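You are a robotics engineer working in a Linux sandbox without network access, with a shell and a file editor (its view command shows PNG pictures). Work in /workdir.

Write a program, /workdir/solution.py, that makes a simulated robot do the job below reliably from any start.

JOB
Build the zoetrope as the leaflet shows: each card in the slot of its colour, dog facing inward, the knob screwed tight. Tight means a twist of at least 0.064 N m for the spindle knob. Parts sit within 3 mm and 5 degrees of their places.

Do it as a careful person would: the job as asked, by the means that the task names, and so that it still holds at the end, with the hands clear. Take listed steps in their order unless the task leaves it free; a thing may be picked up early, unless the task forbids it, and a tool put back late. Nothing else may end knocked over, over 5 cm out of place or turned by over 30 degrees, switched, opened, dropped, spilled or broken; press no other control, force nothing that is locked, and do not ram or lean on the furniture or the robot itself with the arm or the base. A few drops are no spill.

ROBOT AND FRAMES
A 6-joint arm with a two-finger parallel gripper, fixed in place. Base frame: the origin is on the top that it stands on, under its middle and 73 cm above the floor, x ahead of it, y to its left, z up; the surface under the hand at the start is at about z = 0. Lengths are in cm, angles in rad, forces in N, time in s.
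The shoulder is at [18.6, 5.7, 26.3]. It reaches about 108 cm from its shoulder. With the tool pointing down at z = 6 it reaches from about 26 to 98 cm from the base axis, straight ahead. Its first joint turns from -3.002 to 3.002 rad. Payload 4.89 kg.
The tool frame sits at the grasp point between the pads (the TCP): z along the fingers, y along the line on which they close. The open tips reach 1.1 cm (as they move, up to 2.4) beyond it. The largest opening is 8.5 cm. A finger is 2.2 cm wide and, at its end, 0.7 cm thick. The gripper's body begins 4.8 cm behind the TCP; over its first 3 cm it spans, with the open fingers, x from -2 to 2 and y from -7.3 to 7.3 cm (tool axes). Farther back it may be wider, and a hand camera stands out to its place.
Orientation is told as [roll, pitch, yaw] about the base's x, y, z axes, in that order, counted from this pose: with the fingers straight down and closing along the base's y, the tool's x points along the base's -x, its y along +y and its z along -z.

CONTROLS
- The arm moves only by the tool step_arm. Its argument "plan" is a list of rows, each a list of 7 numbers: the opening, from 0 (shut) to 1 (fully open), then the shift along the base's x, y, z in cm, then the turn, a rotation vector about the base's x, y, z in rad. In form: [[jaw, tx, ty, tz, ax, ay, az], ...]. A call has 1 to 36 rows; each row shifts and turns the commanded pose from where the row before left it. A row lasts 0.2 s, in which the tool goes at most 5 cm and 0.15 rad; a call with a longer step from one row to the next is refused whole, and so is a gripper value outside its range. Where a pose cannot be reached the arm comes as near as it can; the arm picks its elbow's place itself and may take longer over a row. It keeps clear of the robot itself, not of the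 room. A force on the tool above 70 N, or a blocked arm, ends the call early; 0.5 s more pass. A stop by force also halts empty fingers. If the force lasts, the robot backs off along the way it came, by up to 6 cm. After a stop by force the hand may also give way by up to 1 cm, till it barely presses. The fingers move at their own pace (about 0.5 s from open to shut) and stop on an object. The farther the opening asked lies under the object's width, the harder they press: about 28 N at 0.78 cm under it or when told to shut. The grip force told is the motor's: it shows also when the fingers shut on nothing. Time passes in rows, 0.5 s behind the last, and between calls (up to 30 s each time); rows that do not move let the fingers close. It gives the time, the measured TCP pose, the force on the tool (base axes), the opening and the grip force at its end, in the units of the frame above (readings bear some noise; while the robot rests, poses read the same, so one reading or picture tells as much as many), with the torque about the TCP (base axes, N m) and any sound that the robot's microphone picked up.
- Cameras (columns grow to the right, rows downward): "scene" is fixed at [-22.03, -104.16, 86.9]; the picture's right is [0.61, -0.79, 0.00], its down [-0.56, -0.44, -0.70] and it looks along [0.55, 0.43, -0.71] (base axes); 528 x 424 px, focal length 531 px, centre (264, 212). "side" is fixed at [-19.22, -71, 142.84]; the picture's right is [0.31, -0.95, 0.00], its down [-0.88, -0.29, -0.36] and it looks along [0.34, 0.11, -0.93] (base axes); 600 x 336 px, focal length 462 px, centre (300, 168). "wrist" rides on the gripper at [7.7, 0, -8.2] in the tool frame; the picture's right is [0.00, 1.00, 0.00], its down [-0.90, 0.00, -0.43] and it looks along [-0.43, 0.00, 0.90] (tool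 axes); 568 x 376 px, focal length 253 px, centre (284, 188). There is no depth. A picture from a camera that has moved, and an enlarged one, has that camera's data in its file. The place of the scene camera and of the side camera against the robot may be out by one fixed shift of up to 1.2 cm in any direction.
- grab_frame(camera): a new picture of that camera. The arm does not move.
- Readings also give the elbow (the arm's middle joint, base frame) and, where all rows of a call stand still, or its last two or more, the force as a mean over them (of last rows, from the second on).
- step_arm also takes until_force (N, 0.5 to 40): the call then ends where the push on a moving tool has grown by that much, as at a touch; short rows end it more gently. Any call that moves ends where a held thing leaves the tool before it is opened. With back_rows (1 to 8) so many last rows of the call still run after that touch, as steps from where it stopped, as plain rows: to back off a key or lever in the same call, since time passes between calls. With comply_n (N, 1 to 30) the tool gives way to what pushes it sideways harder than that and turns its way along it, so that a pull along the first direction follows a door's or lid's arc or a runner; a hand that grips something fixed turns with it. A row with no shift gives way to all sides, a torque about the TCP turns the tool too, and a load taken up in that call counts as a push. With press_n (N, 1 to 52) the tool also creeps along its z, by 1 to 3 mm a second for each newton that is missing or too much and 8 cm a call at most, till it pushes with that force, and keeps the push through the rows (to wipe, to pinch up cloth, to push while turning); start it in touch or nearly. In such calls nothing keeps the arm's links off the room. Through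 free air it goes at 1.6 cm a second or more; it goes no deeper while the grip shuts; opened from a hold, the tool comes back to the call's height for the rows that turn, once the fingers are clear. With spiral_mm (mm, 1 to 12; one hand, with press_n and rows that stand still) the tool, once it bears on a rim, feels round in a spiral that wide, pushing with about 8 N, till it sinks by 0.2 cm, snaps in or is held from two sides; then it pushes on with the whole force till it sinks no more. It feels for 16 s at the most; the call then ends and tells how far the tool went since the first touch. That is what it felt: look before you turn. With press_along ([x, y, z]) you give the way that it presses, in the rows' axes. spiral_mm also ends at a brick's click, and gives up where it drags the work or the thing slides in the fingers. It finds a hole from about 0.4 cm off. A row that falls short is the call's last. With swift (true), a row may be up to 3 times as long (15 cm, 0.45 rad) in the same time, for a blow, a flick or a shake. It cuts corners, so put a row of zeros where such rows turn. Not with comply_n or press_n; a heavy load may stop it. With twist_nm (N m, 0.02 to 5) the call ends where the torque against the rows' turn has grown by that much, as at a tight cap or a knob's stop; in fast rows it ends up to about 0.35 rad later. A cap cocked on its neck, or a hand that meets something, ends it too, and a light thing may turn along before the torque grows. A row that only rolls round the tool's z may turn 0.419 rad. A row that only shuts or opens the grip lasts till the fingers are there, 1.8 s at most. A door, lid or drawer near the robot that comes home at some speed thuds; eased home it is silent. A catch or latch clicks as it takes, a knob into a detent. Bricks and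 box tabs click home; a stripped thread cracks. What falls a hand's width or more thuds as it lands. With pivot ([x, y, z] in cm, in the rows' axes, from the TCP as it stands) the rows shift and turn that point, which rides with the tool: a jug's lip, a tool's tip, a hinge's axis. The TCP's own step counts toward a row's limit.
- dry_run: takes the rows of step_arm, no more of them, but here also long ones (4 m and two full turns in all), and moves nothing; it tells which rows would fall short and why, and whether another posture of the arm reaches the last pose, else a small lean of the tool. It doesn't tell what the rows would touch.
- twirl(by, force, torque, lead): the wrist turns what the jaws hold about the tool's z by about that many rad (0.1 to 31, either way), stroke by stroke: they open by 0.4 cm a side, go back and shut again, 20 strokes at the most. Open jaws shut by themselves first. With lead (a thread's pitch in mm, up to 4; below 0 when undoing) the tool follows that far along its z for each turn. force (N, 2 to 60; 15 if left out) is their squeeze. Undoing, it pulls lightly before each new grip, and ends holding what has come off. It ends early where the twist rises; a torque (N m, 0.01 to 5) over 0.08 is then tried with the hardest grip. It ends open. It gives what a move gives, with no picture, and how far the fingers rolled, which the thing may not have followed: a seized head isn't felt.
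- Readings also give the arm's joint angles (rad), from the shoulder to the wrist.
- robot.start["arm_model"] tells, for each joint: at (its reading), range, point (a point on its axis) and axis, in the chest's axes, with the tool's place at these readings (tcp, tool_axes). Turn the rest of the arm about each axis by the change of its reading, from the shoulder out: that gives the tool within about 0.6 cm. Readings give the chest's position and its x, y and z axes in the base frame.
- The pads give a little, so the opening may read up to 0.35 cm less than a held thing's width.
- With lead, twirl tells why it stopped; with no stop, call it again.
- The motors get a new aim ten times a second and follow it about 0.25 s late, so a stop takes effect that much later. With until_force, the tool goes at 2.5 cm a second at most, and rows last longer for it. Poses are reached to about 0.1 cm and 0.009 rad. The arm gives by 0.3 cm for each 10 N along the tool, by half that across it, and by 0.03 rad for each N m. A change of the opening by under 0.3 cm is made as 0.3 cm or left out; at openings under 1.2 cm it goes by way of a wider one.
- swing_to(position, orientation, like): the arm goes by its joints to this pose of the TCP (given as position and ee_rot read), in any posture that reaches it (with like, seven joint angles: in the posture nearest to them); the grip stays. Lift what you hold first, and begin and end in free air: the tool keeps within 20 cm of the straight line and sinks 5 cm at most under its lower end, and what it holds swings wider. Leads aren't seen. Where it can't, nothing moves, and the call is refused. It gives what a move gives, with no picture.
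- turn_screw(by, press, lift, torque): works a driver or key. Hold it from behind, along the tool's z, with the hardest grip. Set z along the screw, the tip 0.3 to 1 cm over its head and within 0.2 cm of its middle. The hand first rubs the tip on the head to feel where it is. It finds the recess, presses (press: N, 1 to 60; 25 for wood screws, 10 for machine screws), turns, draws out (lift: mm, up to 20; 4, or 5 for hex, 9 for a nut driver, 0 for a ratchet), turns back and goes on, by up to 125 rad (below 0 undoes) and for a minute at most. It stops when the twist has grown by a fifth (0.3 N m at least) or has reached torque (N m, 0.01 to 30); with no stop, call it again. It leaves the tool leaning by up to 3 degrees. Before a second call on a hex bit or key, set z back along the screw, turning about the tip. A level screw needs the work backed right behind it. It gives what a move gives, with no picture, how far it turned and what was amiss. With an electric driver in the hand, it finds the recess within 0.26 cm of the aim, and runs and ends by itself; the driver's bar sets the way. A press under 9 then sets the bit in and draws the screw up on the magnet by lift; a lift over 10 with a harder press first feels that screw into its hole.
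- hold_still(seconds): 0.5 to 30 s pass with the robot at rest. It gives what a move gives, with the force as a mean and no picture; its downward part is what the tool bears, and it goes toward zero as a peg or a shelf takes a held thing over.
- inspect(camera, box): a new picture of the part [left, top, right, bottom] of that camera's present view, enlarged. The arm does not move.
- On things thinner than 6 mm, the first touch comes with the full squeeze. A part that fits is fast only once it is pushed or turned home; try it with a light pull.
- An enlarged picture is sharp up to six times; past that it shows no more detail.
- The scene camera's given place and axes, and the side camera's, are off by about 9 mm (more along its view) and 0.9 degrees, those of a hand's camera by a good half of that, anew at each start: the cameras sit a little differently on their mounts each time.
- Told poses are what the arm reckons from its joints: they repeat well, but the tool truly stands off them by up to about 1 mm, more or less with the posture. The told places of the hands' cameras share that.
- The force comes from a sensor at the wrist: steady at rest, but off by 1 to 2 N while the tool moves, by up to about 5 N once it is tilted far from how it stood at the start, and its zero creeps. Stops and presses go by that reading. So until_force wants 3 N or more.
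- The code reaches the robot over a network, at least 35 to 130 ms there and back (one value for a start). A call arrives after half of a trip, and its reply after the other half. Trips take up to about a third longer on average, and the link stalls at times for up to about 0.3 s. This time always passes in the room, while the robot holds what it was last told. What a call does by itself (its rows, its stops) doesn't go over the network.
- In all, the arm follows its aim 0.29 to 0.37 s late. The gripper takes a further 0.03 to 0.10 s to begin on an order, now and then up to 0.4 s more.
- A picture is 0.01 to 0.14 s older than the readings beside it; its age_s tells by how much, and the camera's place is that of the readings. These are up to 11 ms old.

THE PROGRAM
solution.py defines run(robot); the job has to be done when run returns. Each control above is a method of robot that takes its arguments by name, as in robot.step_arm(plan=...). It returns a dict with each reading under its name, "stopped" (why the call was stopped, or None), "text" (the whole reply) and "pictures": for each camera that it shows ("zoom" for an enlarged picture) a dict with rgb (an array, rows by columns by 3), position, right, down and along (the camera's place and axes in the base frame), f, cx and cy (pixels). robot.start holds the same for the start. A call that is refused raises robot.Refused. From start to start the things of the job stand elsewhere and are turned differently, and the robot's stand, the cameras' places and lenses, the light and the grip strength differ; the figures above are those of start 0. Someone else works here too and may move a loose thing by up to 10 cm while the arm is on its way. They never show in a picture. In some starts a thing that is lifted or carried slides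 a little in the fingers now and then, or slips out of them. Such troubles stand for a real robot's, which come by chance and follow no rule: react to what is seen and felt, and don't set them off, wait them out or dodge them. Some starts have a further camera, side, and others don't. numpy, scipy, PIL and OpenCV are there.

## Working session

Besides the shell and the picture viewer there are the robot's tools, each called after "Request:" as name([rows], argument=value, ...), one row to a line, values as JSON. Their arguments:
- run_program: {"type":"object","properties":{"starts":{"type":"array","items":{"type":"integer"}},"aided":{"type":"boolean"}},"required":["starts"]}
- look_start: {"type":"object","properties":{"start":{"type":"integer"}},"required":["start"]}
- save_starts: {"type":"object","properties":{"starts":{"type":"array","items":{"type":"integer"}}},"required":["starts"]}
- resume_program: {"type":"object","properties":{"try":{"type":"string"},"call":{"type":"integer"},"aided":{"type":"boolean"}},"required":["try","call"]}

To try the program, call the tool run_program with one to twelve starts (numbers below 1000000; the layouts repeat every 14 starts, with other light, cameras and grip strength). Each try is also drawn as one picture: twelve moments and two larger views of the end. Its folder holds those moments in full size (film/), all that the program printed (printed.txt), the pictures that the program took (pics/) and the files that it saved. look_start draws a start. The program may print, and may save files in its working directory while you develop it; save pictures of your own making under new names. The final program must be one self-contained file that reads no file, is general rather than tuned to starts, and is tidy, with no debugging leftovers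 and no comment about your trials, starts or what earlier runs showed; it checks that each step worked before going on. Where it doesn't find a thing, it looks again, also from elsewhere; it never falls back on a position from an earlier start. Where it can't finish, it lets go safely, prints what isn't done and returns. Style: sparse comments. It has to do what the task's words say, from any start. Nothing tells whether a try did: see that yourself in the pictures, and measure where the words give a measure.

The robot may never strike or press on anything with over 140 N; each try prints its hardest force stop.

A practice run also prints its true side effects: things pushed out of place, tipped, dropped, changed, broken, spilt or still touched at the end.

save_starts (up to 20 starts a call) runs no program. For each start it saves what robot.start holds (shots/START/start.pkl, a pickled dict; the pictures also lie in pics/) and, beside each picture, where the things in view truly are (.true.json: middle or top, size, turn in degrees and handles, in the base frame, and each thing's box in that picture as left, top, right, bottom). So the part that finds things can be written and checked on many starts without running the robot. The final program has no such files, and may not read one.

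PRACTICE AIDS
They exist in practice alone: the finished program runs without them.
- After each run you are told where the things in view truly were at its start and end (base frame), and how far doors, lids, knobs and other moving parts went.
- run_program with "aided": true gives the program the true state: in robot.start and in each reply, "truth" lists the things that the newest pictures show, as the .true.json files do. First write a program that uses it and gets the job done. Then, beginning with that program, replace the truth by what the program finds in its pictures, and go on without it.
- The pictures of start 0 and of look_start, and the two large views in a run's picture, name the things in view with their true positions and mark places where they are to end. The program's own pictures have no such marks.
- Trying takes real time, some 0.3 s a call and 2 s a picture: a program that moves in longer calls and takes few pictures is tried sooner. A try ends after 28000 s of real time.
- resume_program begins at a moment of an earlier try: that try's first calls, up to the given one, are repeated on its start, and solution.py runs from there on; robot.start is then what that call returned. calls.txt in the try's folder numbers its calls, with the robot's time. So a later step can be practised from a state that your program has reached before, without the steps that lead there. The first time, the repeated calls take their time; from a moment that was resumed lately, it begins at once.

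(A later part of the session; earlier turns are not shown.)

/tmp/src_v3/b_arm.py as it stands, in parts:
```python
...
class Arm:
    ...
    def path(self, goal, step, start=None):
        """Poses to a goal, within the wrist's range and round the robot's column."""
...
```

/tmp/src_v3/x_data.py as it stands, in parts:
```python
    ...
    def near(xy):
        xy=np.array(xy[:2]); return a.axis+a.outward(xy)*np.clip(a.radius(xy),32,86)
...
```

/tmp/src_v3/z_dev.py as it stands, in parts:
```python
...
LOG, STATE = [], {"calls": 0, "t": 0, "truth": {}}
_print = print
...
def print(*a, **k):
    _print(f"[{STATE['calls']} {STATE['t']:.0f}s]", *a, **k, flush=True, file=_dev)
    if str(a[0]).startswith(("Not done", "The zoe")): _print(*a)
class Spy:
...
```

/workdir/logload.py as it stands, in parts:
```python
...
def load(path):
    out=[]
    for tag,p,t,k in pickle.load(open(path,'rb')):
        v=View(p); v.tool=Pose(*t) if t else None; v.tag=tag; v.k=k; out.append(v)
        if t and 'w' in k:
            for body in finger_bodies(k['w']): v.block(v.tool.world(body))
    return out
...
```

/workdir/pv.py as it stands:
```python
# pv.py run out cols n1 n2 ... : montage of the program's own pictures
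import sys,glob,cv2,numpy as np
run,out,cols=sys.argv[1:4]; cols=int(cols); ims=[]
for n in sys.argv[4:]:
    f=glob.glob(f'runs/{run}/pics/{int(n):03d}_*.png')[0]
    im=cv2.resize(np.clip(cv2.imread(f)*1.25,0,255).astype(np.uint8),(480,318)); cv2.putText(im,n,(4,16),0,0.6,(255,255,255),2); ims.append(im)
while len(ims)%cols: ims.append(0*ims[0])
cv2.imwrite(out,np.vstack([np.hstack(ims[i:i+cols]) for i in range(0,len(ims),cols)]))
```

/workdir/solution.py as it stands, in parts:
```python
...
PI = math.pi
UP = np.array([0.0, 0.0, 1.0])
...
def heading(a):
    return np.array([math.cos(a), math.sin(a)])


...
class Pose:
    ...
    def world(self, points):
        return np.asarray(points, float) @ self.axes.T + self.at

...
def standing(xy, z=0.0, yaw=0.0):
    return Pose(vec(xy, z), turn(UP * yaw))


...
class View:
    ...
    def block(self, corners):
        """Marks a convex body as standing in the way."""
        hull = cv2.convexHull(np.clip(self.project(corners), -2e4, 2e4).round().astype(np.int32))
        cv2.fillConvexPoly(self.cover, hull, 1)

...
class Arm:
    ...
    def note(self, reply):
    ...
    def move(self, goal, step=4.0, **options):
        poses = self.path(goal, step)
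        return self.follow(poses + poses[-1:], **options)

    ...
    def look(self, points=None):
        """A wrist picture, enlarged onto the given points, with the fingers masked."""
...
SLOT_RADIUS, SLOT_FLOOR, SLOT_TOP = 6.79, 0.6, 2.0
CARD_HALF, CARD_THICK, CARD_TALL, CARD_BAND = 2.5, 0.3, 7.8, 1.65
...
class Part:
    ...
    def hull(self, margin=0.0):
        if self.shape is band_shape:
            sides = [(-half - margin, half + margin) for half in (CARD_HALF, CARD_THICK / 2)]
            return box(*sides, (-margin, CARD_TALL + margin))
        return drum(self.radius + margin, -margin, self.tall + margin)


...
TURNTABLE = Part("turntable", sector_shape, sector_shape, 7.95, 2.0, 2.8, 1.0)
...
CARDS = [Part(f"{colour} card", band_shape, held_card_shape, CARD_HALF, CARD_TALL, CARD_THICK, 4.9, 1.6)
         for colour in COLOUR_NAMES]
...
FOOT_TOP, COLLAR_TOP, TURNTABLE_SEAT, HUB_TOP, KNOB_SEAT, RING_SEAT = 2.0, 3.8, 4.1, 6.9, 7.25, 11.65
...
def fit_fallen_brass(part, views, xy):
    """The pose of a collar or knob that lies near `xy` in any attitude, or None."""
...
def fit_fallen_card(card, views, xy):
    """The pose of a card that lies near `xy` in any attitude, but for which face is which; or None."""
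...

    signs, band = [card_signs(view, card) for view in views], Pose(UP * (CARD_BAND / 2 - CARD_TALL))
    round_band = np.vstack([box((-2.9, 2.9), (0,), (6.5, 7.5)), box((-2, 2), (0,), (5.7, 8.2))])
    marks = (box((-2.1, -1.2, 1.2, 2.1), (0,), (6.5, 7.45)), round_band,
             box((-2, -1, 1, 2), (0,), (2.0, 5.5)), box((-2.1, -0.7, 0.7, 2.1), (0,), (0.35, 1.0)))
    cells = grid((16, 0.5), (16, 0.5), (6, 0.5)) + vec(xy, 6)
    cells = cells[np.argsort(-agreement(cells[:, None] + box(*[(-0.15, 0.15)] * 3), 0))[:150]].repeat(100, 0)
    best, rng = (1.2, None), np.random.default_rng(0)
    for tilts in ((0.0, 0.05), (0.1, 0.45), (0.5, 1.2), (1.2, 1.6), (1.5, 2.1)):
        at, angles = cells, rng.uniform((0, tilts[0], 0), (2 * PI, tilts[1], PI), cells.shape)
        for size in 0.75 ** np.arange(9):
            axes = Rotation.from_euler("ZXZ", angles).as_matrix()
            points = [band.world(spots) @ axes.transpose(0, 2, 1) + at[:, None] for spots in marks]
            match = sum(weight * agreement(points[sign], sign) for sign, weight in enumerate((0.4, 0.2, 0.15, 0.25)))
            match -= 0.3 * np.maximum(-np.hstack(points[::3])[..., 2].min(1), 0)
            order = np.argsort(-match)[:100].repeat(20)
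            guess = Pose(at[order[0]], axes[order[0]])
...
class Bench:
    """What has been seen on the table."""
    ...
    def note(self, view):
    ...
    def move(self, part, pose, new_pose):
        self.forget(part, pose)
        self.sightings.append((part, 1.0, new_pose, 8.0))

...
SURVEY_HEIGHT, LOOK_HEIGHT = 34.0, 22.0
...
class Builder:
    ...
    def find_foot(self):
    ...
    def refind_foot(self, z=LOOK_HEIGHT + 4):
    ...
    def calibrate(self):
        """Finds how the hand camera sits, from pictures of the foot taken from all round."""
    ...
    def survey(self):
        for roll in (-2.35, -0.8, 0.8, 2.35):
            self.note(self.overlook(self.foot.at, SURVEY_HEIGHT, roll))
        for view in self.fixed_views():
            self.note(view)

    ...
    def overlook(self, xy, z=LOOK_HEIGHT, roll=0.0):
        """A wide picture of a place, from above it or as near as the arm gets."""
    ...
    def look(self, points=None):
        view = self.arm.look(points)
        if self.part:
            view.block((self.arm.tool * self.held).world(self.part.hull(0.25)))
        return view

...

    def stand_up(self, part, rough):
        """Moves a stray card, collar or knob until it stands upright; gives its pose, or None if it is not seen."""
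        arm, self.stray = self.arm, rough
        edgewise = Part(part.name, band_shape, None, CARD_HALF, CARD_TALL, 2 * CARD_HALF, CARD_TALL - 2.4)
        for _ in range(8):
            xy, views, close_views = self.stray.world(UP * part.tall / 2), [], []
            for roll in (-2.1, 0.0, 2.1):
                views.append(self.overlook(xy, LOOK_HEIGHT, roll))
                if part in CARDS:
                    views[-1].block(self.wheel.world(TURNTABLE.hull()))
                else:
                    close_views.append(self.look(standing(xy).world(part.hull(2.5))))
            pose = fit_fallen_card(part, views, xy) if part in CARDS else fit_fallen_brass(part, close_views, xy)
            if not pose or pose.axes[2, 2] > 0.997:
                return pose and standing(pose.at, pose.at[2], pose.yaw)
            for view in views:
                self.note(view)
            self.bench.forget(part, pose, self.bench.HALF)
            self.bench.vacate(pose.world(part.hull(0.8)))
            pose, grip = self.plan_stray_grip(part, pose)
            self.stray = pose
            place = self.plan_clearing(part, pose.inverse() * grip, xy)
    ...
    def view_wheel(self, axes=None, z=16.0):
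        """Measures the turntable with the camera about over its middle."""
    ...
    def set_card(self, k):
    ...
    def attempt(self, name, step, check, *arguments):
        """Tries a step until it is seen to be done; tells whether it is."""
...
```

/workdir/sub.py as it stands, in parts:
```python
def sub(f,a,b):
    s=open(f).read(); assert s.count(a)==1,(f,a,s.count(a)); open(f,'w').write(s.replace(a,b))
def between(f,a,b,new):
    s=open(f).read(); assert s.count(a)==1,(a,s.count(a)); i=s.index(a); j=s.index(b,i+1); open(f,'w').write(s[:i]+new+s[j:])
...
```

```bash
cd /workdir && sed -n 729,822p src/f_build.py; sed -n 1,150p src/f_build.py
```

```text
        return pose

    def plan_card(self, card, pose, place):
        """A grip on a card with which the arm can both take it and set it in."""
        for choices in self.leanings([(pose.at, pose.yaw), (pose.at, pose.yaw + PI)]):
            options = []
            for _, yaw, lean in choices:
                grip = grip_pose(card, pose.world(UP * card.tips) - UP * card.tips, yaw, lean)
                poses = [grip, raised(grip, self.top + 4.2 - pose.at[2]), place * pose.inverse() * grip]
                options.append((max(abs(self.arm.roll(p.at, yaw_and_lean(p.axes)[0])) for p in poses), poses))
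            chosen = self.choose([option for option in options if option[0] < self.arm.roll_limit - 0.05])
            if chosen:
                return chosen[0]
        return None

    def view_wheel(self, axes=None, z=16.0):
        """Measures the turntable with the camera about over its middle."""
        def tool():
            pose = self.clear(Pose(UP * z, self.arm.pose(self.foot.at, 0).axes if axes is None else axes))
            eye, ray = pose.world(self.arm.mount.at), pose.axes @ [-0.15, 0.0, 1.0]
            aimed_at = eye - ray * (eye[2] - TURNTABLE_SEAT) / ray[2]
            return self.within_reach(Pose(pose.at + vec(self.foot.at - aimed_at, 0), pose.axes))

        self.view_stand(tool)

    def spin(self, k):
        """Turns the turntable a little by its rim at an empty slot."""
        arm = self.arm
        self.view_wheel()
        place = self.wheel * slot(k)
        yaw = place.yaw + (PI if abs(arm.roll(place.at, place.yaw)) > PI / 2 else 0)
        grip = Pose(vec(place.world([0, -0.1, 0]), TURNTABLE_SEAT + 1.3 + tip_reach(2.0)), attitude(yaw))
        arm.opening = 3.6
        self.travel(raised(grip, 1.5))
        arm.trim(raised(grip, 1.5))
        if not arm.sink(grip.at[2], 0.3, 5.0) or abs(arm.jaws(1.8) - 1.9) > 0.4:
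            raise Trouble("the fingers did not get hold of the turntable's rim")
        angle = math.copysign(0.36, arm.roll(place.at, yaw))
        arm.follow([swung(arm.aim, self.foot.at, angle * t) for t in np.linspace(0.1, 1, 10)], until_force=12.0)
        self.wheel = swung(self.wheel, self.foot.at, angle)
        self.release()
        self.view_wheel()

    def set_card(self, k):
        arm, card = self.arm, CARDS[k]
        self.top = TURNTABLE_SEAT + SLOT_FLOOR + CARD_TALL
        for _ in range(4):
            pose = self.find_card(k)
            grip = pose and self.plan_card(card, pose, self.wheel * slot(k))
            if grip:
                break
            if pose:
                self.spin(k)
        else:
            raise Trouble(f"found no way to take the {card.name}")
        arm.opening = 2.0
        self.travel(raised(grip, card.tall - card.tips + 1.0))
        self.take(card, pose, grip)
        mouth = TURNTABLE_SEAT + SLOT_TOP
        for tried, (x, y) in enumerate(PROBES[:10]):
            self.view_wheel(self.holding(self.wheel * slot(k)).axes)
            self.measure_hold(knocked=tried > 0)
            place = (self.wheel * slot(k)).nudged([1.5 * x, y, 0, 0, 0, 0])
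            arm.trim(self.clear(self.holding(place)))
            self.brought.add(card)
            if self.lower(mouth + 0.7, 0.5, 4.0):
                arm.trim(self.holding(raised(place, SLOT_TOP - SLOT_FLOOR + 0.6)))
                if self.lower(mouth - 0.85, 0.1, 7.0) and self.lower(place.at[2] - 1.0, 0.1, 4.0):
                    continue
            if self.underside() > mouth - 0.75:
                self.measure_hold()
            if self.underside() < mouth - 0.75:
                return self.release()
            print(f"  the {card.name} stopped {self.underside() - place.at[2]:.1f} cm above its seat")
        raise Trouble(f"the {card.name} does not go in")

    def card_stands(self, k):
        """Whether a card is seen to be in its slot."""
        def seated(pose):
            print("   card check", k, pose and np.round(place.local(pose.at), 2))  # dev
            return pose is not None and norm(pose.at - place.at) < 0.4 and norm(rotvec(pose.axes @ place.axes.T)) < 0.08

        card, yaw = CARDS[k], (self.wheel * slot(k)).yaw
        if card not in self.brought:
            return False
        self.view_wheel(attitude(yaw + (PI if abs(self.arm.roll(self.foot.at, yaw)) > PI / 2 else 0)))
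        place = self.wheel * slot(k)
        view = self.look(place.world(card.hull(1.0)))
        return seated(fit_card(card, [view], place)) or seated(self.measure_card(card, place))

    # Ring

    def set_ring(self):
        arm = self.arm


SURVEY_HEIGHT, LOOK_HEIGHT = 34.0, 22.0
ROLLS = np.linspace(-2.85, 2.85, 21)
LEANS = (0.0, 0.12, 0.24, 0.36, 0.45, 0.52)
FLAT = (1, 1, 0, 0, 0, 0)
PROBES = np.array([(0.0, 0.0)] * 2 + [size * heading(a * PI / 3) for size in (0.09, 0.17) for a in (0, 3, 1, 4, 2, 5)])


def grip_pose(part, point, yaw, lean=0.0):
    """The tool gripping a part whose underside is at `point`, leaning in the plane of the pads."""
    axes = attitude(yaw, heading(yaw) * lean)
    corner = 0.0 if part is WASHER else max(0.0, 1.1 * math.sin(abs(lean)) - (0.5 if part is KNOB else 0.0))
    return Pose(point + UP * (part.tips + corner) - axes[:, 2] * tip_reach(part.width), axes)


def either_way(grip):
    return [grip, grip.nudged([0, 0, 0, 0, 0, PI])]


def edge_grips(part, pose, angle, share=0.78):
    """The tool across a part at a share of its length and an angle to it; no pad reaches into the table."""
    reach, (depth, floor) = tip_reach(2 * part.radius), (0.5, 0.04) if part in CARDS else (1.0, 0.15)
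    for side, yaw in itertools.product((1, -1), (PI / 2, -PI / 2)):
        grip = pose * Pose(UP * share * part.tall, turn([side * angle, 0.0, 0.0]) @ attitude(yaw))
        grip = grip.nudged([0, 0, depth - reach, 0, 0, 0])
        grip = raised(grip, max(0.0, floor - grip.world(box((-1.1, 1.1), (-3, 3), (reach,)))[:, 2].min()))
        if -grip.axes[2, 2] > 0.65 and grip.world(hand_points(2 * part.radius))[:, 2].min() > -0.5:
            yield grip


def face_grips(pose):
    """The tool on the faces of a card that stands on any edge or corner."""
    normal, corners = pose.axes[:, 1], pose.world(CARDS[0].hull())
    if abs(normal[2]) > 0.66:
        return []
    down, centre = -uphill(pose), corners.mean(0)
    depth = ((corners - centre) @ down).min() + 2.2 - tip_reach(CARD_THICK)
    return either_way(Pose(centre + depth * down, np.column_stack([np.cross(normal, down), normal, down])))


def uphill(pose):
    """The steepest way up in the plane of a card or of the pads."""
    way = UP - pose.axes[:, 1] * pose.axes[2, 1]
    return way / norm(way)


def set_down_pose(part, grip):
    """How a part that the tool holds at `grip` is put on the table: upright if possible, else so as to lie flat."""
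    if -grip.axes[2, 2] > 0.65:
        axes = np.eye(3)
    elif abs(grip.axes[0, 1]) > 0.5:
        axes = turn([-math.copysign(PI / 2, grip.axes[1, 2]), 0.0, 0.0])
    else:
        axes = attitude(0.0, (0.0, 0.45)) @ grip.axes.T
    corners = part.hull() @ axes.T
    return Pose(-vec(corners.mean(0), corners[:, 2].min()), axes)


class Builder:
    def __init__(self, robot):
        self.robot, self.arm = robot, Arm(robot)
        self.faults = (Trouble, robot.Refused, ValueError, ArithmeticError, cv2.error)
        self.bench = self.foot = self.wheel = None
        self.part = self.held = self.origin = None
        self.top, self.brought, self.stray, self.tried = 9.7, set(), None, []
        self.knob_on, self.turned, self.tight = False, 0.0, False

    # Moving about

    def lowest(self, tool):
        """The height of the lowest point of the hand and what it holds."""
        points = hand_points(0.0)
        if self.part:
            points = np.vstack([points, self.held.world(self.part.hull())])
        return float(tool.world(points)[:, 2].min())

    def clear(self, tool):
        """A pose, raised if need be to pass over everything, even if the held part slides."""
        slide = self.part.tall - self.part.tips if self.part else 0.0
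        return raised(tool, max(0.0, self.top + 1.3 + slide - self.lowest(tool)))

    def within_reach(self, tool):
        """A pose to look from, shifted as far as the arm needs."""
        arm, (yaw, lean) = self.arm, yaw_and_lean(tool.axes)
        for back in (0.0, 2.0, 4.0, 6.0, 9.0, 12.0, 0.0):
            xy = tool.at[:2] - back * arm.strain(tool.at)
            pose = arm.pose(xy, tool.at[2], arm.roll(xy, yaw), lean)
            if arm.can_reach([pose]):
                break
        return pose

    def headroom(self, tools):
        if self.bench is None or self.bench.walls is None:
            return 0.0
        points = hand_points(max(self.arm.opening, self.arm.width))
        if self.part:
            points = np.vstack([points, self.held.world(self.part.hull())])
        return self.bench.headroom(np.vstack([tool.world(points) for tool in tools]))

    def travel(self, goal):
        arm, above = self.arm, self.clear(goal)
        arm.rise(self.clear(arm.tool).at[2])
        lift, far = self.headroom(arm.path(above, 2.0)), norm(goal.at[:2] - arm.tool.at[:2]) > 8
        if lift and far and arm.can_reach([raised(arm.tool, lift), raised(above, lift)]):
            print("   lift", lift)  # dev
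            arm.rise(arm.tool.at[2] + lift)
            above, lift = raised(above, lift), 0.0
        if lift: print("   guarded", lift, far)  # dev
        arm.go(above, 2.5 if self.part else 4.0, **({"until_force": 10.0} if lift else {}))
        if above.at[2] > goal.at[2] + 0.05 and not arm.sink(goal.at[2], 0.5, 7.0):
            raise Trouble("the hand met something on its way down")

    def obstacles(self, xy, spare):
        points = [self.bench.obstacles(xy, spare)]
        if self.wheel:
            points.append(self.wheel.world(drum(TURNTABLE.radius, 1.0, TURNTABLE.tall, 48)))
            points += [(self.wheel * slot(CARDS.index(card))).world(CARD_TOP) for card in self.brought]
        return np.vstack(points)

    def wrist_is_free(self, tool):
        """Whether the arm's wrist, which a leaning tool brings low, stays above what may stand round it."""
        def least_height(joint):
            if self.arm.radius(joint) > 50 and self.bench.headroom(vec(joint, 1.0) + grid((7, 1), (7, 1), (0, 1))):
                return 24.5
            return 6.5 + (self.top if self.bench.openness(joint, 7.5) < 0.97 else 0.0)

        return all(joint[2] > least_height(joint) for joint in self.arm.wrist_joints(tool))

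    def choose(self, options, most=40):
        """The cheapest of (cost, poses) that the arm can run through; grips that were tried in vain come last."""
        def tried(pose):
            return any(norm(pose.at - old.at) < 0.5 and pose.axes[:, 1] @ old.axes[:, 1] > 0.9 for old in self.tried)

        for _, poses in sorted(options, key=lambda option: (tried(option[1][0]), option[0]))[:most]:
            if self.arm.can_reach([way for pose in poses for way in (self.clear(pose), pose)]):
                return poses
        return None

    # Finding things

    def find_foot(self):
        arm = self.arm
        views = [View(picture) for picture in self.robot.start["pictures"].values()]
        arm.come_forward(SURVEY_HEIGHT)
        for angle in (-0.7, 0.0, -1.2, 0.6, 1.2):
            seen = [sighting for view in views for sighting in spot_foot(view, arm.axis, 100)]
            for _, pose in sorted(seen, key=lambda a: -sum(score for score, b in seen if norm(a[1].at - b.at) < 6))[:3]:
                self.foot = pose
                if self.refind_foot(SURVEY_HEIGHT):
```

```bash
cd /workdir && python - <<'E'
import glob,json,numpy as np,os
for f in sorted(glob.glob('/workdir/runs/062_start134/pics/*.json'),key=lambda f:int(os.path.basename(f).split('_')[0])):
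    n=int(os.path.basename(f).split('_')[0]); j=json.load(open(f))
    if 'position' not in j: continue
    if 570<n<670: print(os.path.basename(f)[:-5],np.round(j['position']).astype(int).tolist(),end='; ')
E
sed -n '596,625p' runs/062_start134/calls.txt | tr '\n' ';'
```

```text
583_zoom [12, -57, 32]; 584_zoom [12, -57, 32]; 598_zoom [12, -59, 24]; 599_zoom [12, -59, 24]; 602_wrist [22, -29, 32]; 606_zoom [33, -32, 24]; 610_zoom [27, -32, 24]; 631_wrist [37, -40, 30]; 634_wrist [28, -30, 30]; 637_wrist [25, -43, 30]; 640_wrist [22, -30, 32]; 643_wrist [34, -31, 32]; 647_wrist [29, -64, 34]; 650_wrist [22, -68, 34]; 653_wrist [26, -38, 34]; 656_wrist [17, -68, 42]; 659_wrist [18, -58, 42]; 662_wrist [7, -56, 42]; 665_wrist [6, -67, 42]; 666_scene [26, 60, 88]; 667_side [-16, -58, 123]; 596 856.8 s grab_frame;597 857.1 s dry_run;598 859.6 s step_arm;599 859.8 s grab_frame;600 860.0 s dry_run;601 865.5 s step_arm;602 865.6 s grab_frame;603 865.8 s dry_run;604 869.4 s step_arm;605 869.6 s grab_frame;606 869.8 s dry_run;607 873.4 s step_arm;608 873.5 s grab_frame;609 873.9 s dry_run;610 877.5 s step_arm;611 877.6 s grab_frame;612 877.9 s grab_frame;613 878.0 s grab_frame;614 878.3 s dry_run;615 882.7 s step_arm;616 882.9 s grab_frame;617 883.1 s dry_run;618 885.3 s step_arm;619 885.4 s grab_frame;620 885.7 s dry_run;621 887.9 s step_arm;622 888.0 s grab_frame;623 888.3 s dry_run;624 890.5 s step_arm;625 890.6 s grab_frame;
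```

```bash
cd /workdir && python pv.py 062_start134 /tmp/a.png 3 602 606 610 631 634 637 640 643 653; sed -n '556,582p' runs/062_start134/calls.txt | tr '\n' ';'
```

```text
556 802.5 s step_arm;557 803.5 s step_arm;558 803.6 s inspect;559 804.0 s dry_run;560 805.7 s step_arm;561 807.1 s step_arm;562 809.3 s step_arm;563 810.5 s step_arm;564 811.7 s step_arm;565 812.9 s step_arm;566 814.1 s step_arm;567 815.3 s step_arm;568 816.5 s step_arm;569 819.9 s step_arm;570 821.5 s step_arm;571 823.3 s step_arm;572 825.5 s step_arm;573 826.9 s step_arm;574 828.5 s step_arm;575 829.9 s step_arm;576 830.0 s dry_run;577 834.0 s step_arm;578 834.1 s grab_frame;579 834.2 s dry_run;580 838.7 s step_arm;581 838.8 s grab_frame;582 838.9 s dry_run;
```

View /tmp/a.png

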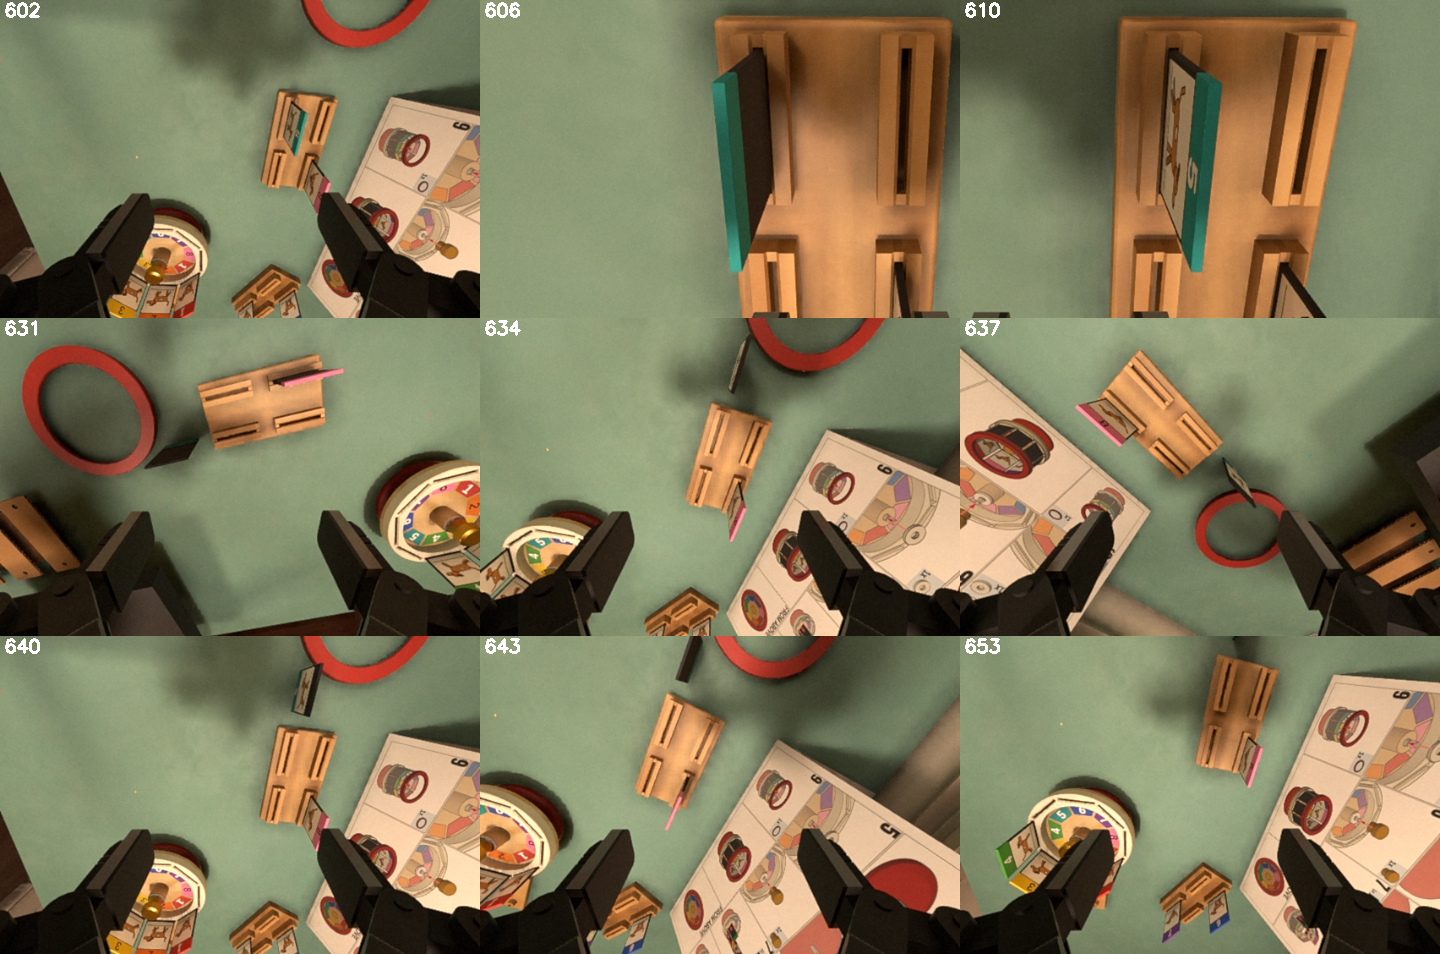

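```bash
cd /workdir && cat mk.sh; cat src/x_drop3.py; sed -n 150,195p src/f_build.py; cat sub.py; cat lv.py
```

```text
#!/bin/bash
cd /workdir; cat src/a_base.py src/b_arm.py src/c_fit.py src/d_parts.py src/e_spot.py src/f_build.py > solution.py
if [ "$1" = final ]; then sed -i '/  # dev$/d' solution.py; else cat src/z_dev.py >> solution.py; fi
python -c "import ast;ast.parse(open('solution.py').read())"; python -m pyflakes solution.py 2>/dev/null | head

STATE["extra"] = 4000
_rng = np.random.default_rng(int(_time.time()) % 100000)
_take = Builder.take
_dropped = {}
def take(self, part, pose, grip):
    _take(self, part, pose, grip)
    if _dropped.get(part, 0) >= DROPS.get(part.name.split()[-1], 0) or (part in CARDS and _rng.uniform() > 0.5): 
        _dropped[part] = 9
        return
    _dropped[part] = _dropped.get(part, 0) + 1
    arm = self.arm
    way = self.foot.at[:2] - pose.at[:2]
    d = way / norm(way) * _rng.choice([0, _rng.uniform(0, 1) * max(norm(way) - 9, 1)], p=[0.3, 0.7])
    goal = Pose(arm.tool.at + vec(d, 0), turn(UP * _rng.uniform(-0.3, 0.3) * (norm(d) > 0)) @ arm.tool.axes)
    if part is COLLAR: goal = goal.nudged([0, 0, 0, 0, 0.7, 0]); goal.at[2] = 9
    arm.move(goal, 2.5)
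    w = arm.width
    arm.opening = w + 0.5
    arm.follow([Pose(arm.aim.at + vec(d / max(norm(d), 1) * k * 0.8, 0), arm.aim.axes) for k in range(1, 4)])
    arm.jaws(0.0)
    print("DROPPED", part.name, "from", pose.at, "at", arm.tool.at)
    raise Trouble("it slipped out of the fingers")
Builder.take = take
def recover(self):
    part = self.part
    _recover(self)
    if part:
        self.overlook(self.arm.tool.at); LOG[-1][3]["drop"] = part.name
        for t in STATE.get("last", []):
            if norm(np.array(t["centre"][:2]) - self.arm.tool.at[:2]) < 20 and part.name.split()[-1] in t["name"] and "rack" not in t["name"] and (t["tilt"] > 4 or part not in CARDS): print("   NOTE after", part.name, "|", t["name"], t["centre"], t["tilt"])
Builder.recover = recover
                if self.refind_foot(SURVEY_HEIGHT):
                    return
            views = []
            for roll in (-2.1, 0.0, 2.1):
                arm.move(arm.pose(arm.axis + 48 * heading(angle), SURVEY_HEIGHT + 4, roll))
                views.append(arm.look())
            views += self.fixed_views()
        raise Trouble("the foot is nowhere to be seen")

    def fixed_views(self):
        cameras = [name for name in self.robot.start["pictures"] if name != "wrist"]
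        return [View(self.robot.grab_frame(camera=name)["pictures"][name]) for name in cameras]

    def refind_foot(self, z=LOOK_HEIGHT + 4):
        for roll in (0.0, 2.1, -2.1):
            view = self.overlook(self.foot.at, z, roll)
            if self.wheel:
                seen = spot_turntable(view, self.foot.at, 20, TURNTABLE_SEAT)
            else:
                seen = spot_foot(view, self.foot.at, 20)
            if seen:
                self.foot = standing(seen[0][1].at)
                self.wheel = self.wheel and seen[0][1]
                return True
        return False

    def calibrate(self):
        """Finds how the hand camera sits, from pictures of the foot taken from all round."""
        arm, foot, mount, views = self.arm, self.foot, self.arm.mount, []
        for roll, z, aside in ((0, 26, 0), (0, 12.5, 0), (1.4, 12.5, 0), (1.4, 30, 10), (1.4, 30, -10), (2.8, 26, 0),
                               (2.8, 12.5, 0), (-1.4, 30, 10), (-1.4, 30, -10), (-1.4, 12.5, 0), (-2.8, 12.5, 0)):
            yaw = arm.mid_yaw(foot.at) + roll
            xy = foot.at[:2] + 2 * heading(yaw) + aside * heading(yaw + PI / 2)
            self.travel(self.within_reach(arm.pose(xy, z, arm.roll(xy, yaw))))
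            views.append(arm.look(foot.world(drum(8.2, 0, 1))))
            if not any(norm(pose.at - foot.at) < 3 for _, pose in spot_foot(views[-1], foot.at, 14)):
                raise Trouble("the foot has moved")

        def placed(x):
            for view in views:
                view.eye = view.tool * mount.nudged(x[:6])
            return Pose(foot.at + vec(x[6:8], 0), np.diag([1 + x[8], 1 + x[8], 1]))

        x = np.zeros(9)
        for reach in (1.5, 0.7, 0.3, 0.15, 0.1):
            pose = placed(x)
def sub(f,a,b):
    s=open(f).read(); assert s.count(a)==1,(f,a,s.count(a)); open(f,'w').write(s.replace(a,b))
def between(f,a,b,new):
    s=open(f).read(); assert s.count(a)==1,(a,s.count(a)); i=s.index(a); j=s.index(b,i+1); open(f,'w').write(s[:i]+new+s[j:])
A='src/a_base.py';B='src/b_arm.py';C='src/c_fit.py';D='src/d_parts.py';E='src/e_spot.py';F='src/f_build.py';Z='src/z_dev.py'
# usage: lv.py run out cols call1 call2 ... | tag:xyz  (draws fits)
from logload import *
run,out,cols=sys.argv[1:4]
V=load(glob.glob(f'runs/{run}*/log.pkl')[0])
sel=[]
for a in sys.argv[4:]:
    if a=='list':
        for v in V: print(v.k['call'],v.tag,[round(f[0],2) for f in v.k['fits']])
    elif a.startswith('tag:'): sel+=[v for v in V if v.tag.startswith(a[4:])]
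    elif '-' in a:
        lo,hi=map(int,a.split('-')); sel+=[v for v in V if lo<=v.k['call']<=hi]
    else: sel+=[min(V,key=lambda v:abs(v.k['call']-int(a)))]
ims=[]
for v in sel:
    im=np.clip(v.rgb[...,::-1]*1.3,0,255).astype(np.uint8).copy()
    if not os.environ.get('RAW'):
      for (q,pts),col in zip(v.k['fits'],[(255,255,0),(0,255,255),(255,0,255),(0,255,0)]*9):
        for p in v.project(pts): cv2.circle(im,tuple((np.clip(p,-999,9999)*16).round().astype(int).tolist()),14,col,-1,cv2.LINE_AA,4)
    im=cv2.resize(im,(568,376))
    cv2.putText(im,f"{v.k['call']} {v.tag[:34]} {[round(f[0],2) for f in v.k['fits']][:4]}",(4,14),0,0.45,(255,255,255),1,cv2.LINE_AA)
    ims.append(im)
if ims: mont(ims,int(cols),out)
```

```bash
cd /workdir && cat src/b_arm.py | sed -n 1,175p
```

```text
def box(x, y, z):
    return np.array([[a, b, c] for a in x for b in y for c in z], float)


def drum(radius, z0, z1, sides=16):
    return np.array([vec(radius * heading(a), z) for a in np.arange(sides) * 2 * PI / sides for z in (z0, z1)])


def finger_bodies(opening):
    """Convex pieces, in tool axes, that enclose the two fingers."""
    tip, gap = tip_reach(opening), opening / 2
    pad = box((-1.2, 1.2), (gap - 0.05, gap + 0.85), (tip + 0.08, tip - 3.9))
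    joint = np.vstack([box((-0.9, 0.9), (gap + 0.5, gap + 1.5), (tip - 0.8,)),
                       box((-1.5, 1.5), (gap + 0.2, gap + 2.6), (tip - 4.0,))])
    link = np.vstack([box((-2.0, 2.0), (gap - 0.1, gap + 3.2), (tip - 4.0,)), box((-2.1, 2.1), (0.0, 7.4), (-6.0,))])
    return [body * [1, side, 1] for body in (pad, joint, link) for side in (1, -1)]


class Arm:
    """Motion and pictures."""

    def __init__(self, robot):
        self.robot = robot
        model = robot.start["arm_model"]
        self.axis = np.array(model["point"][0][:2]) + robot.start["chest position"][:2]
        self.offset = abs(float((np.array(model["tcp"]) - model["point"][0]) @ model["axis"][1]))
        self.roll_limit = min(np.abs(model["range"][-1])) - 0.1
        self.opening = FULL_OPENING
        self.aim = Pose([0.0, 0.0, -100.0])
        self.note(robot.start)
        self.lens = View(robot.start["pictures"]["wrist"])
        self.mount = self.tool.inverse() * self.lens.eye

    def note(self, reply):
        self.reply = reply
        self.tool = Pose(reply["position"], Rotation.from_euler("xyz", reply["ee_rot"]).as_matrix() @ DOWN_POSE)
        self.width = reply["width"]
        self.force = np.array(reply["wrist_force"], float)
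        astray = norm(self.tool.at - self.aim.at) > 0.13 or norm(rotvec(self.tool.axes @ self.aim.axes.T)) > 0.008
        if astray or reply["stopped"]:
            self.aim = self.tool
        return reply

    def mid_yaw(self, xy):
        """The yaw at which the wrist joint is in the middle of its range."""
        d = np.asarray(xy[:2]) - self.axis
        return bearing(d) - math.asin(min(1.0, self.offset / norm(d)))

    def roll(self, xy, yaw):
        return wrap(yaw - self.mid_yaw(xy))

    def pose(self, xy, z, roll=0.0, lean=(0.0, 0.0)):
        """The tool pointing down, with the wrist turned from the middle of its range."""
        limit = self.roll_limit - 0.1
        return Pose(vec(xy, z), attitude(self.mid_yaw(xy) + float(np.clip(roll, -limit, limit)), lean))

    def radius(self, xy):
        return norm(np.asarray(xy[:2]) - self.axis)

    def outward(self, xy):
        return (np.asarray(xy[:2]) - self.axis) / self.radius(xy)

    def wrist_joints(self, tool):
        last = tool.world([0.0, 0.0, -WRIST_LINKS[0]])
        across = vec(heading(self.mid_yaw(last) + PI / 2), 0)
        back = np.cross(across, tool.axes[:, 2])
        middle = last + WRIST_LINKS[1] * back / norm(back)
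        return np.array([last, middle, middle - WRIST_LINKS[2] * across])

    def follow(self, poses, **options):
        """Runs through tool poses; tells whether the last one was reached unhindered."""
        for i in range(0, len(poses), 36):
            plan = self.rows(poses[i:i + 36])
            self.aim = pose = poses[i + len(plan) - 1]
            try:
                self.note(self.robot.step_arm(plan=plan, **options))
            except self.robot.Refused as refusal:
                self.aim = self.tool
                raise Trouble(f"a move was refused ({refusal})")
            if "left the tool" in (self.reply["stopped"] or ""):
                raise Trouble("it slipped out of the fingers")
            if self.reply["stopped"] or norm(self.tool.at - pose.at) > 0.8:
                return False
        return norm(rotvec(self.tool.axes @ pose.axes.T)) < 0.05

    def path(self, goal, step, start=None):
        """Poses to a goal, within the wrist's range and round the robot's column."""
        start = start or self.aim
        (yaw0, lean0), (yaw, lean) = yaw_and_lean(start.axes), yaw_and_lean(goal.axes)
        roll0, limit = self.roll(start.at, yaw0), self.roll_limit + 0.07
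        roll = float(np.clip(self.roll(goal.at, yaw), -limit, limit))
        nearest = min(self.radius(start.at), self.radius(goal.at), 34.0)
        rows = max(1, int(abs(roll - roll0) / 0.16), int(norm(goal.at - start.at) / step))
        while True:
            poses = [start]
            for t in np.arange(1, rows + 1) / rows:
                p = start.at + (goal.at - start.at) * t
                p[:2] = self.axis + self.outward(p) * max(self.radius(p), nearest)
                axes = attitude(self.mid_yaw(p) + roll0 + (roll - roll0) * t, lean0 + (lean - lean0) * t)
                poses.append(Pose(p, axes))
            if all(norm(b.at - a.at) <= step and np.trace(b.axes @ a.axes.T) > 2.982 for a, b in zip(poses, poses[1:])):
                return poses[1:]
            rows += 1 + rows // 8

    def rows(self, poses):
        return [[self.opening / FULL_OPENING, *map(float, b.at - a.at), *map(float, rotvec(b.axes @ a.axes.T))]
                for a, b in zip([self.aim] + poses, poses)]

    def strain(self, xy):
        """The direction in which a place is hard to reach."""
        out = self.outward(xy)
        if self.radius(xy) > 76 or self.radius(xy) < 33:
            return out * np.sign(self.radius(xy) - 50)
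        return heading(bearing(out) + math.copysign(PI / 2, out[1]))

    def awkwardness(self, places):
        """How far places lie outside the zone that the arm reaches with ease."""
        x, y = np.moveaxis(places - self.axis, -1, 0)
        radius = np.hypot(x, y)
        return np.maximum(np.abs(radius - 60) - 16, 0) + radius * np.maximum(np.abs(np.arctan2(y, x)) - 1.42, 0)

    def can_reach(self, goals, spare=0.8):
        """Whether the arm gets to these poses in turn, with a little to spare."""
        if any(abs(self.roll(goal.at, yaw_and_lean(goal.axes)[0])) > self.roll_limit for goal in goals):
            return False
        poses = [self.aim]
        for goal in goals:
            beyond = Pose(goal.at + vec(self.strain(goal.at) * spare, 0), goal.axes)
            poses += self.path(beyond, 4.0, poses[-1])[::-6][::-1]
        return "would fall short" not in self.robot.dry_run(plan=self.rows(poses[1:][-36:]))

    def move(self, goal, step=4.0, **options):
        poses = self.path(goal, step)
        return self.follow(poses + poses[-1:], **options)

    def go(self, goal, step=4.0, **options):
        if not self.move(goal, step, **options):
            raise Trouble(f"the arm did not get to {np.round(goal.at, 1)} ({self.reply['stopped'] or 'out of reach'})")

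    def trim(self, goal):
        """Creeps up on a pose through the play of the joints."""
        self.go(goal, 2.0)
        for _ in range(5):
            error, twist = goal.at - self.tool.at, rotvec(goal.axes @ self.tool.axes.T)
            if norm(error[:2]) < 0.04 and abs(error[2]) < 0.08 and norm(twist) < 0.005:
                break
            self.follow([Pose(self.aim.at + 0.7 * error, turn(0.7 * twist) @ self.aim.axes)] * 2)

    def shift(self, d, step=2.0, **options):
        n = max(1, math.ceil(norm(d) / step))
        return self.follow([Pose(self.aim.at + np.array(d) * k / n, self.aim.axes) for k in range(1, n + 1)], **options)

    def sink(self, z, step=0.5, force=5.0):
        """Lowers the TCP to a height; tells whether nothing was met."""
        return self.shift(UP * (z - self.tool.at[2]), step, until_force=force)

    def rise(self, z, step=3.0):
        return self.tool.at[2] >= z - 0.1 or self.shift(UP * (z - self.tool.at[2]), step)

    def come_forward(self, z):
        """Rises and swings round to the front; far at the side the robot's body bars a straight way."""
        for _ in range(10):
            side = bearing(self.outward(self.tool.at))
            if abs(side) > 1.4:
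                self.follow([swung(self.aim, self.axis, -math.copysign(0.04 * k, side)) for k in range(1, 5)])
            self.rise(z)

    def jaws(self, opening):
        self.opening = float(np.clip(opening, 0, FULL_OPENING))
        self.follow([self.aim] * 3)
        return self.width

    def look(self, points=None):
```

```bash
cd /workdir && ./mk.sh && cat >> solution.py <<'E'
def run(robot):
    b = Builder(Spy(robot)); b.find_foot(); b.calibrate()
    _print("MOUNT", b.arm.mount.at.tolist(), b.arm.mount.axes.tolist(), b.foot.at.tolist())
E
echo ok
```

```text
ok
```

Request:
run_program(starts=[134], aided=true)

```text
start 134: the program crashed; ended at 19 s after 15 calls; force stops 0; side effects: none; picture: runs/063_start134/film.png
truly, at the start (base frame, cm): zoetrope foot middle [11.7, -62.2, 4.1], turned -109.0 degrees; picture card middle [29.5, -45.3, 5.5], turned -92.0 degrees; picture card middle [32.4, -73.0, 5.5], turned -122.0 degrees; picture card middle [34.8, -37.5, 5.5], turned -92.0 degrees; picture card middle [32.5, -82.4, 5.5], turned -122.0 degrees; picture card middle [29.8, -37.3, 5.5], turned -92.0 degrees; picture card middle [36.7, -75.6, 5.5], turned -122.0 degrees; picture card middle [28.2, -79.8, 5.5], turned -122.0 degrees; picture card middle [34.5, -45.5, 5.5], turned -92.0 degrees; slotted turntable middle [22.8, -99.3, 1.4], turned -124.0 degrees; rim ring middle [36.5, -19.6, 0.7], turned 9.0 degrees; bearing collar middle [3.9, -41.8, 0.9], turned 28.0 degrees; nylon washer middle [11.8, -77.7, 2.3], turned 85.0 degrees; nylon washer middle [11.3, -83.3, 2.3], turned 85.0 degrees; spindle knob middle [23.6, -61.1, 1.2], turned 88.0 degrees
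truly, at the end (base frame, cm): zoetrope foot middle [8.1, -57.4, 4.1], turned -109.0 degrees; picture card middle [29.5, -45.3, 5.5], turned -92.0 degrees; picture card middle [32.4, -73.0, 5.5], turned -122.0 degrees; picture card middle [34.8, -37.5, 5.5], turned -92.0 degrees; picture card middle [32.5, -82.4, 5.5], turned -122.0 degrees; picture card middle [29.8, -37.3, 5.5], turned -92.0 degrees; picture card middle [36.7, -75.6, 5.5], turned -122.0 degrees; picture card middle [28.2, -79.8, 5.5], turned -122.0 degrees; picture card middle [34.5, -45.5, 5.5], turned -92.0 degrees; slotted turntable middle [22.8, -99.3, 1.4], turned -124.0 degrees; rim ring middle [36.5, -19.6, 0.7], turned 9.0 degrees; bearing collar middle [3.9, -41.8, 0.9], turned 28.0 degrees; nylon washer middle [11.8, -77.7, 2.3], turned 85.0 degrees; nylon washer middle [11.3, -83.3, 2.3], turned 85.0 degrees; spindle knob middle [23.6, -61.1, 1.2], turned 88.0 degrees; peg block middle [11.5, -80.5, 1.3], turned -95.0 degrees
Traceback (most recent call last):
  File "solution.py", line 2018, in run
    b = Builder(Spy(robot)); b.find_foot(); b.calibrate()
                                            ~~~~~~~~~~~^^
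  File "solution.py", line 1978, in wrapped
    r = f(self, *a, **k)
  File "solution.py", line 1240, in calibrate
    raise Trouble("the foot has moved")
<run_path>.Trouble: the foot has moved
```

```bash
cd /workdir && ./mk.sh && cat >> solution.py <<'E'
def run(robot):
    b = Builder(Spy(robot)); b.attempt("the foot", b.prepare, lambda: b.bench is not None)
    _print("MOUNT", b.arm.mount.at.tolist(), b.arm.mount.axes.tolist(), b.foot.at.tolist())
    pickle.dump((b.arm.mount.at, b.arm.mount.axes), open("mount.pkl", "wb"))
E
echo ok
```

```text
ok
```

Request:
run_program(starts=[134], aided=true)

```text
start 134: the program ran to its end; ended at 74 s after 65 calls; force stops 0; side effects: none; picture: runs/064_start134/film.png
truly, at the start (base frame, cm): zoetrope foot middle [11.7, -62.2, 4.1], turned -109.0 degrees; picture card middle [29.5, -45.3, 5.5], turned -92.0 degrees; picture card middle [32.4, -73.0, 5.5], turned -122.0 degrees; picture card middle [34.8, -37.5, 5.5], turned -92.0 degrees; picture card middle [32.5, -82.4, 5.5], turned -122.0 degrees; picture card middle [29.8, -37.3, 5.5], turned -92.0 degrees; picture card middle [36.7, -75.6, 5.5], turned -122.0 degrees; picture card middle [28.2, -79.8, 5.5], turned -122.0 degrees; picture card middle [34.5, -45.5, 5.5], turned -92.0 degrees; slotted turntable middle [22.8, -99.3, 1.4], turned -124.0 degrees; rim ring middle [36.5, -19.6, 0.7], turned 9.0 degrees; bearing collar middle [3.9, -41.8, 0.9], turned 28.0 degrees; nylon washer middle [11.8, -77.7, 2.3], turned 85.0 degrees; nylon washer middle [11.3, -83.3, 2.3], turned 85.0 degrees; spindle knob middle [23.6, -61.1, 1.2], turned 88.0 degrees
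truly, at the end (base frame, cm): zoetrope foot middle [11.7, -62.2, 4.1], turned -109.0 degrees; picture card middle [29.5, -45.3, 5.5], turned -92.0 degrees; picture card middle [32.4, -73.0, 5.5], turned -122.0 degrees; picture card middle [34.8, -37.5, 5.5], turned -92.0 degrees; picture card middle [32.5, -82.4, 5.5], turned -122.0 degrees; picture card middle [29.8, -37.3, 5.5], turned -92.0 degrees; picture card middle [36.7, -75.6, 5.5], turned -122.0 degrees; picture card middle [28.2, -79.8, 5.5], turned -122.0 degrees; picture card middle [34.5, -45.5, 5.5], turned -92.0 degrees; slotted turntable middle [22.8, -99.3, 1.4], turned -124.0 degrees; rim ring middle [36.5, -19.6, 0.7], turned 9.0 degrees; bearing collar middle [3.9, -41.8, 0.9], turned 28.0 degrees; nylon washer middle [11.8, -77.7, 2.3], turned 85.0 degrees; nylon washer middle [11.3, -83.3, 2.3], turned 85.0 degrees; spindle knob middle [23.6, -61.1, 1.2], turned 88.0 degrees; peg block middle [11.5, -80.5, 1.3], turned -95.0 degrees
MOUNT [6.9408052830496345, 0.07661326121159628, -7.660779762949744] [[0.0014300572427204245, -0.9015126657300047, -0.43275035351188745], [0.9999313656826156, -0.00374306025980097, 0.011101955863305797], [-0.011628364475790846, -0.43273652841916704, 0.9014454382331444]] [11.624250232108285, -62.216556871912914, 0.0]
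```

```bash
cd /workdir && grep -l "pkl" src/x_*.py; cat src/x_t.py | head -24; ls shots | tr '\n' ' '
```

```text
src/x_data.py
src/x_geo.py
src/x_phys.py

def run(robot):
    np.set_printoptions(precision=3,suppress=True)
    a=Arm(robot); a.rise(34)
    print(robot.start['arm_model'])
    first=True
    for b in (-115,-105,-95,-85,-70,-30,20,50):
        print('bearing',b)
        via=a.axis+heading(math.radians(b))*58
        vp=Pose(vec(via,20),attitude(a.mid_yaw(via)))
        for z in (2.5,8,14,20,26,34):
            line=''
            for r in (24,27,30,34,38,42,46,50):
                xy=a.axis+heading(math.radians(b))*r
                g=Pose(vec(xy,z),attitude(a.mid_yaw(xy)))
                row=lambda p,q:[1.,*map(float,q.at-p.at),*map(float,rotvec(q.axes@p.axes.T))]
                r_=robot.dry_run(plan=[row(a.aim,vp),row(vp,g)]); t=r_['text']
                bad=t.startswith('would fall short')
                if first and bad: print(r_); first=False
                line+=' X' if bad and 'body' in t else ' x' if bad else ' .'
            print('  z',z,line)
0 1 10 11 12 13 14 15 16 17 18 19 2 20 21 22 23 24 25 26 27 28 29 3 30 31 32 33 34 35 36 37 38 39 4 40 41 42 43 44 45 46 47 48 49 5 50 51 52 53 6 7 8 9 
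```

Request:
save_starts(starts=[134])

```text
shots/134: start.pkl, pics/000_scene.true.json, pics/000_wrist.true.json, pics/000_side.true.json
```

```bash
cd /workdir && cat > /tmp/ed.py <<'E'
from sub import *
sub(E,"for tilts in ((0.0, 0.05), (0.1, 0.45), (0.5, 1.2), (1.2, 1.6), (1.5, 2.1)):","for tilts in ((0.0, 0.05), (0.1, 0.45), (0.5, 1.2), (1.2, 1.6), (1.5, 2.1), (2.1, 3.0), (3.09, PI)):")
sub(F,'''    def stand_up(self, part, rough):
''','''    def spot_fallen(self, part, near):
        """The pose of a part that fell near a place, or None, with the pictures taken. A card may have tumbled far."""
        for xy in [near[:2]] + [near[:2] + 11 * heading(0.4 * PI * a) for a in range(5) if part in CARDS]:
            views, close_views = [], []
            for roll in (-2.1, 0.0, 2.1):
                views.append(self.overlook(xy, LOOK_HEIGHT, roll))
                if part in CARDS:
                    views[-1].block(self.wheel.world(TURNTABLE.hull()))
                else:
                    close_views.append(self.look(standing(xy).world(part.hull(2.5))))
            pose = fit_fallen_card(part, views, xy) if part in CARDS else fit_fallen_brass(part, close_views, xy)
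            print("   fallen", pose and (pose.world(UP * part.tall / 2), pose.axes[2]))  # dev
            if pose:
                break
        return pose, views

    def stand_up(self, part, rough):
''')
between(F,"            xy, views, close_views = self.stray","            if not pose or pose.axes[2, 2] > 0.997",'''            xy = self.stray.world(UP * part.tall / 2)
            pose, views = self.spot_fallen(part, xy)
''')
E
PYTHONPATH=.:$PYTHONPATH python /tmp/ed.py && cat > src/x_resume.py <<'E'

def run(robot):
    spy = Spy(robot); now = robot.start
    spy.start = pickle.load(open("/workdir/shots/134/start.pkl", "rb"))
    b = Builder(spy); b.arm.note(now); b.arm.opening = b.arm.width
    b.arm.mount = Pose(*pickle.load(open("/workdir/runs/064_start134/mount.pkl", "rb")))
    b.foot = standing((11.8, -62.2)); b.wheel = standing((11.8, -62.2), TURNTABLE_SEAT, 0.0)
    b.top = TURNTABLE_SEAT + SLOT_FLOOR + CARD_TALL; b.brought = set(CARDS[:4]); b.knob_on = b.tight = True
    try:
        b.refind_foot(); b.view_wheel(); b.bench = Bench(b.foot.at); b.survey()
        first = [1]
        def step(k):
            if first:
                first.pop(); b.stray = standing((29.8, -37.3), 1.6, -1.6); b.bench.move(CARDS[k], b.stray, b.stray)
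            b.set_card(k)
        _print(b.attempt("teal", step, b.card_stands, 4))
    finally:
        pickle.dump(LOG, open("log.pkl", "wb"))
E
./mk.sh && cat src/x_resume.py >> solution.py
```

```text
(no output)
```

Request:
resume_program(try="062_start134", call=575, aided=true)

```text
start 134: the program ran to its end; ended at 1223 s after 224 calls; force stops 0; side effects: none; picture: runs/066_start134/film.png
truly, at the start (base frame, cm): zoetrope foot middle [11.7, -62.2, 4.1], turned -109.0 degrees; picture card middle [29.5, -45.3, 5.5], turned -92.0 degrees; picture card middle [32.4, -73.0, 5.5], turned -122.0 degrees; picture card middle [34.8, -37.5, 5.5], turned -92.0 degrees; picture card middle [32.5, -82.4, 5.5], turned -122.0 degrees; picture card middle [29.8, -37.3, 5.5], turned -92.0 degrees; picture card middle [36.7, -75.6, 5.5], turned -122.0 degrees; picture card middle [28.2, -79.8, 5.5], turned -122.0 degrees; picture card middle [34.5, -45.5, 5.5], turned -92.0 degrees; slotted turntable middle [22.8, -99.3, 1.4], turned -124.0 degrees; rim ring middle [36.5, -19.6, 0.7], turned 9.0 degrees; bearing collar middle [3.9, -41.8, 0.9], turned 28.0 degrees; nylon washer middle [11.8, -77.7, 2.3], turned 85.0 degrees; nylon washer middle [11.3, -83.3, 2.3], turned 85.0 degrees; spindle knob middle [23.6, -61.1, 1.2], turned 88.0 degrees
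truly, at the end (base frame, cm): picture card middle [16.7, -66.9, 8.6], turned -134.0 degrees; picture card middle [11.9, -69.0, 8.6], turned -179.0 degrees; picture card middle [7.1, -67.2, 8.5], turned 136.0 degrees; picture card middle [5.0, -62.4, 8.5], turned 91.0 degrees; picture card middle [6.9, -57.5, 8.6], turned 46.0 degrees; picture card middle [36.7, -75.6, 5.5], turned -122.0 degrees; picture card middle [28.2, -79.8, 5.5], turned -122.0 degrees; picture card middle [34.5, -45.5, 5.5], turned -92.0 degrees; slotted turntable middle [11.8, -62.2, 5.5], turned -134.0 degrees; rim ring middle [36.5, -19.6, 0.7], turned 9.0 degrees; spindle knob middle [11.8, -62.2, 8.5], turned 160.0 degrees; peg block middle [11.5, -80.5, 1.3], turned -95.0 degrees; card rack middle [32.4, -77.7, 1.5], turned -122.0 degrees; card rack middle [32.2, -41.4, 1.5], turned -92.0 degrees; leaflet middle [52.8, -54.9, 13.3], turned -94.0 degrees
True
```

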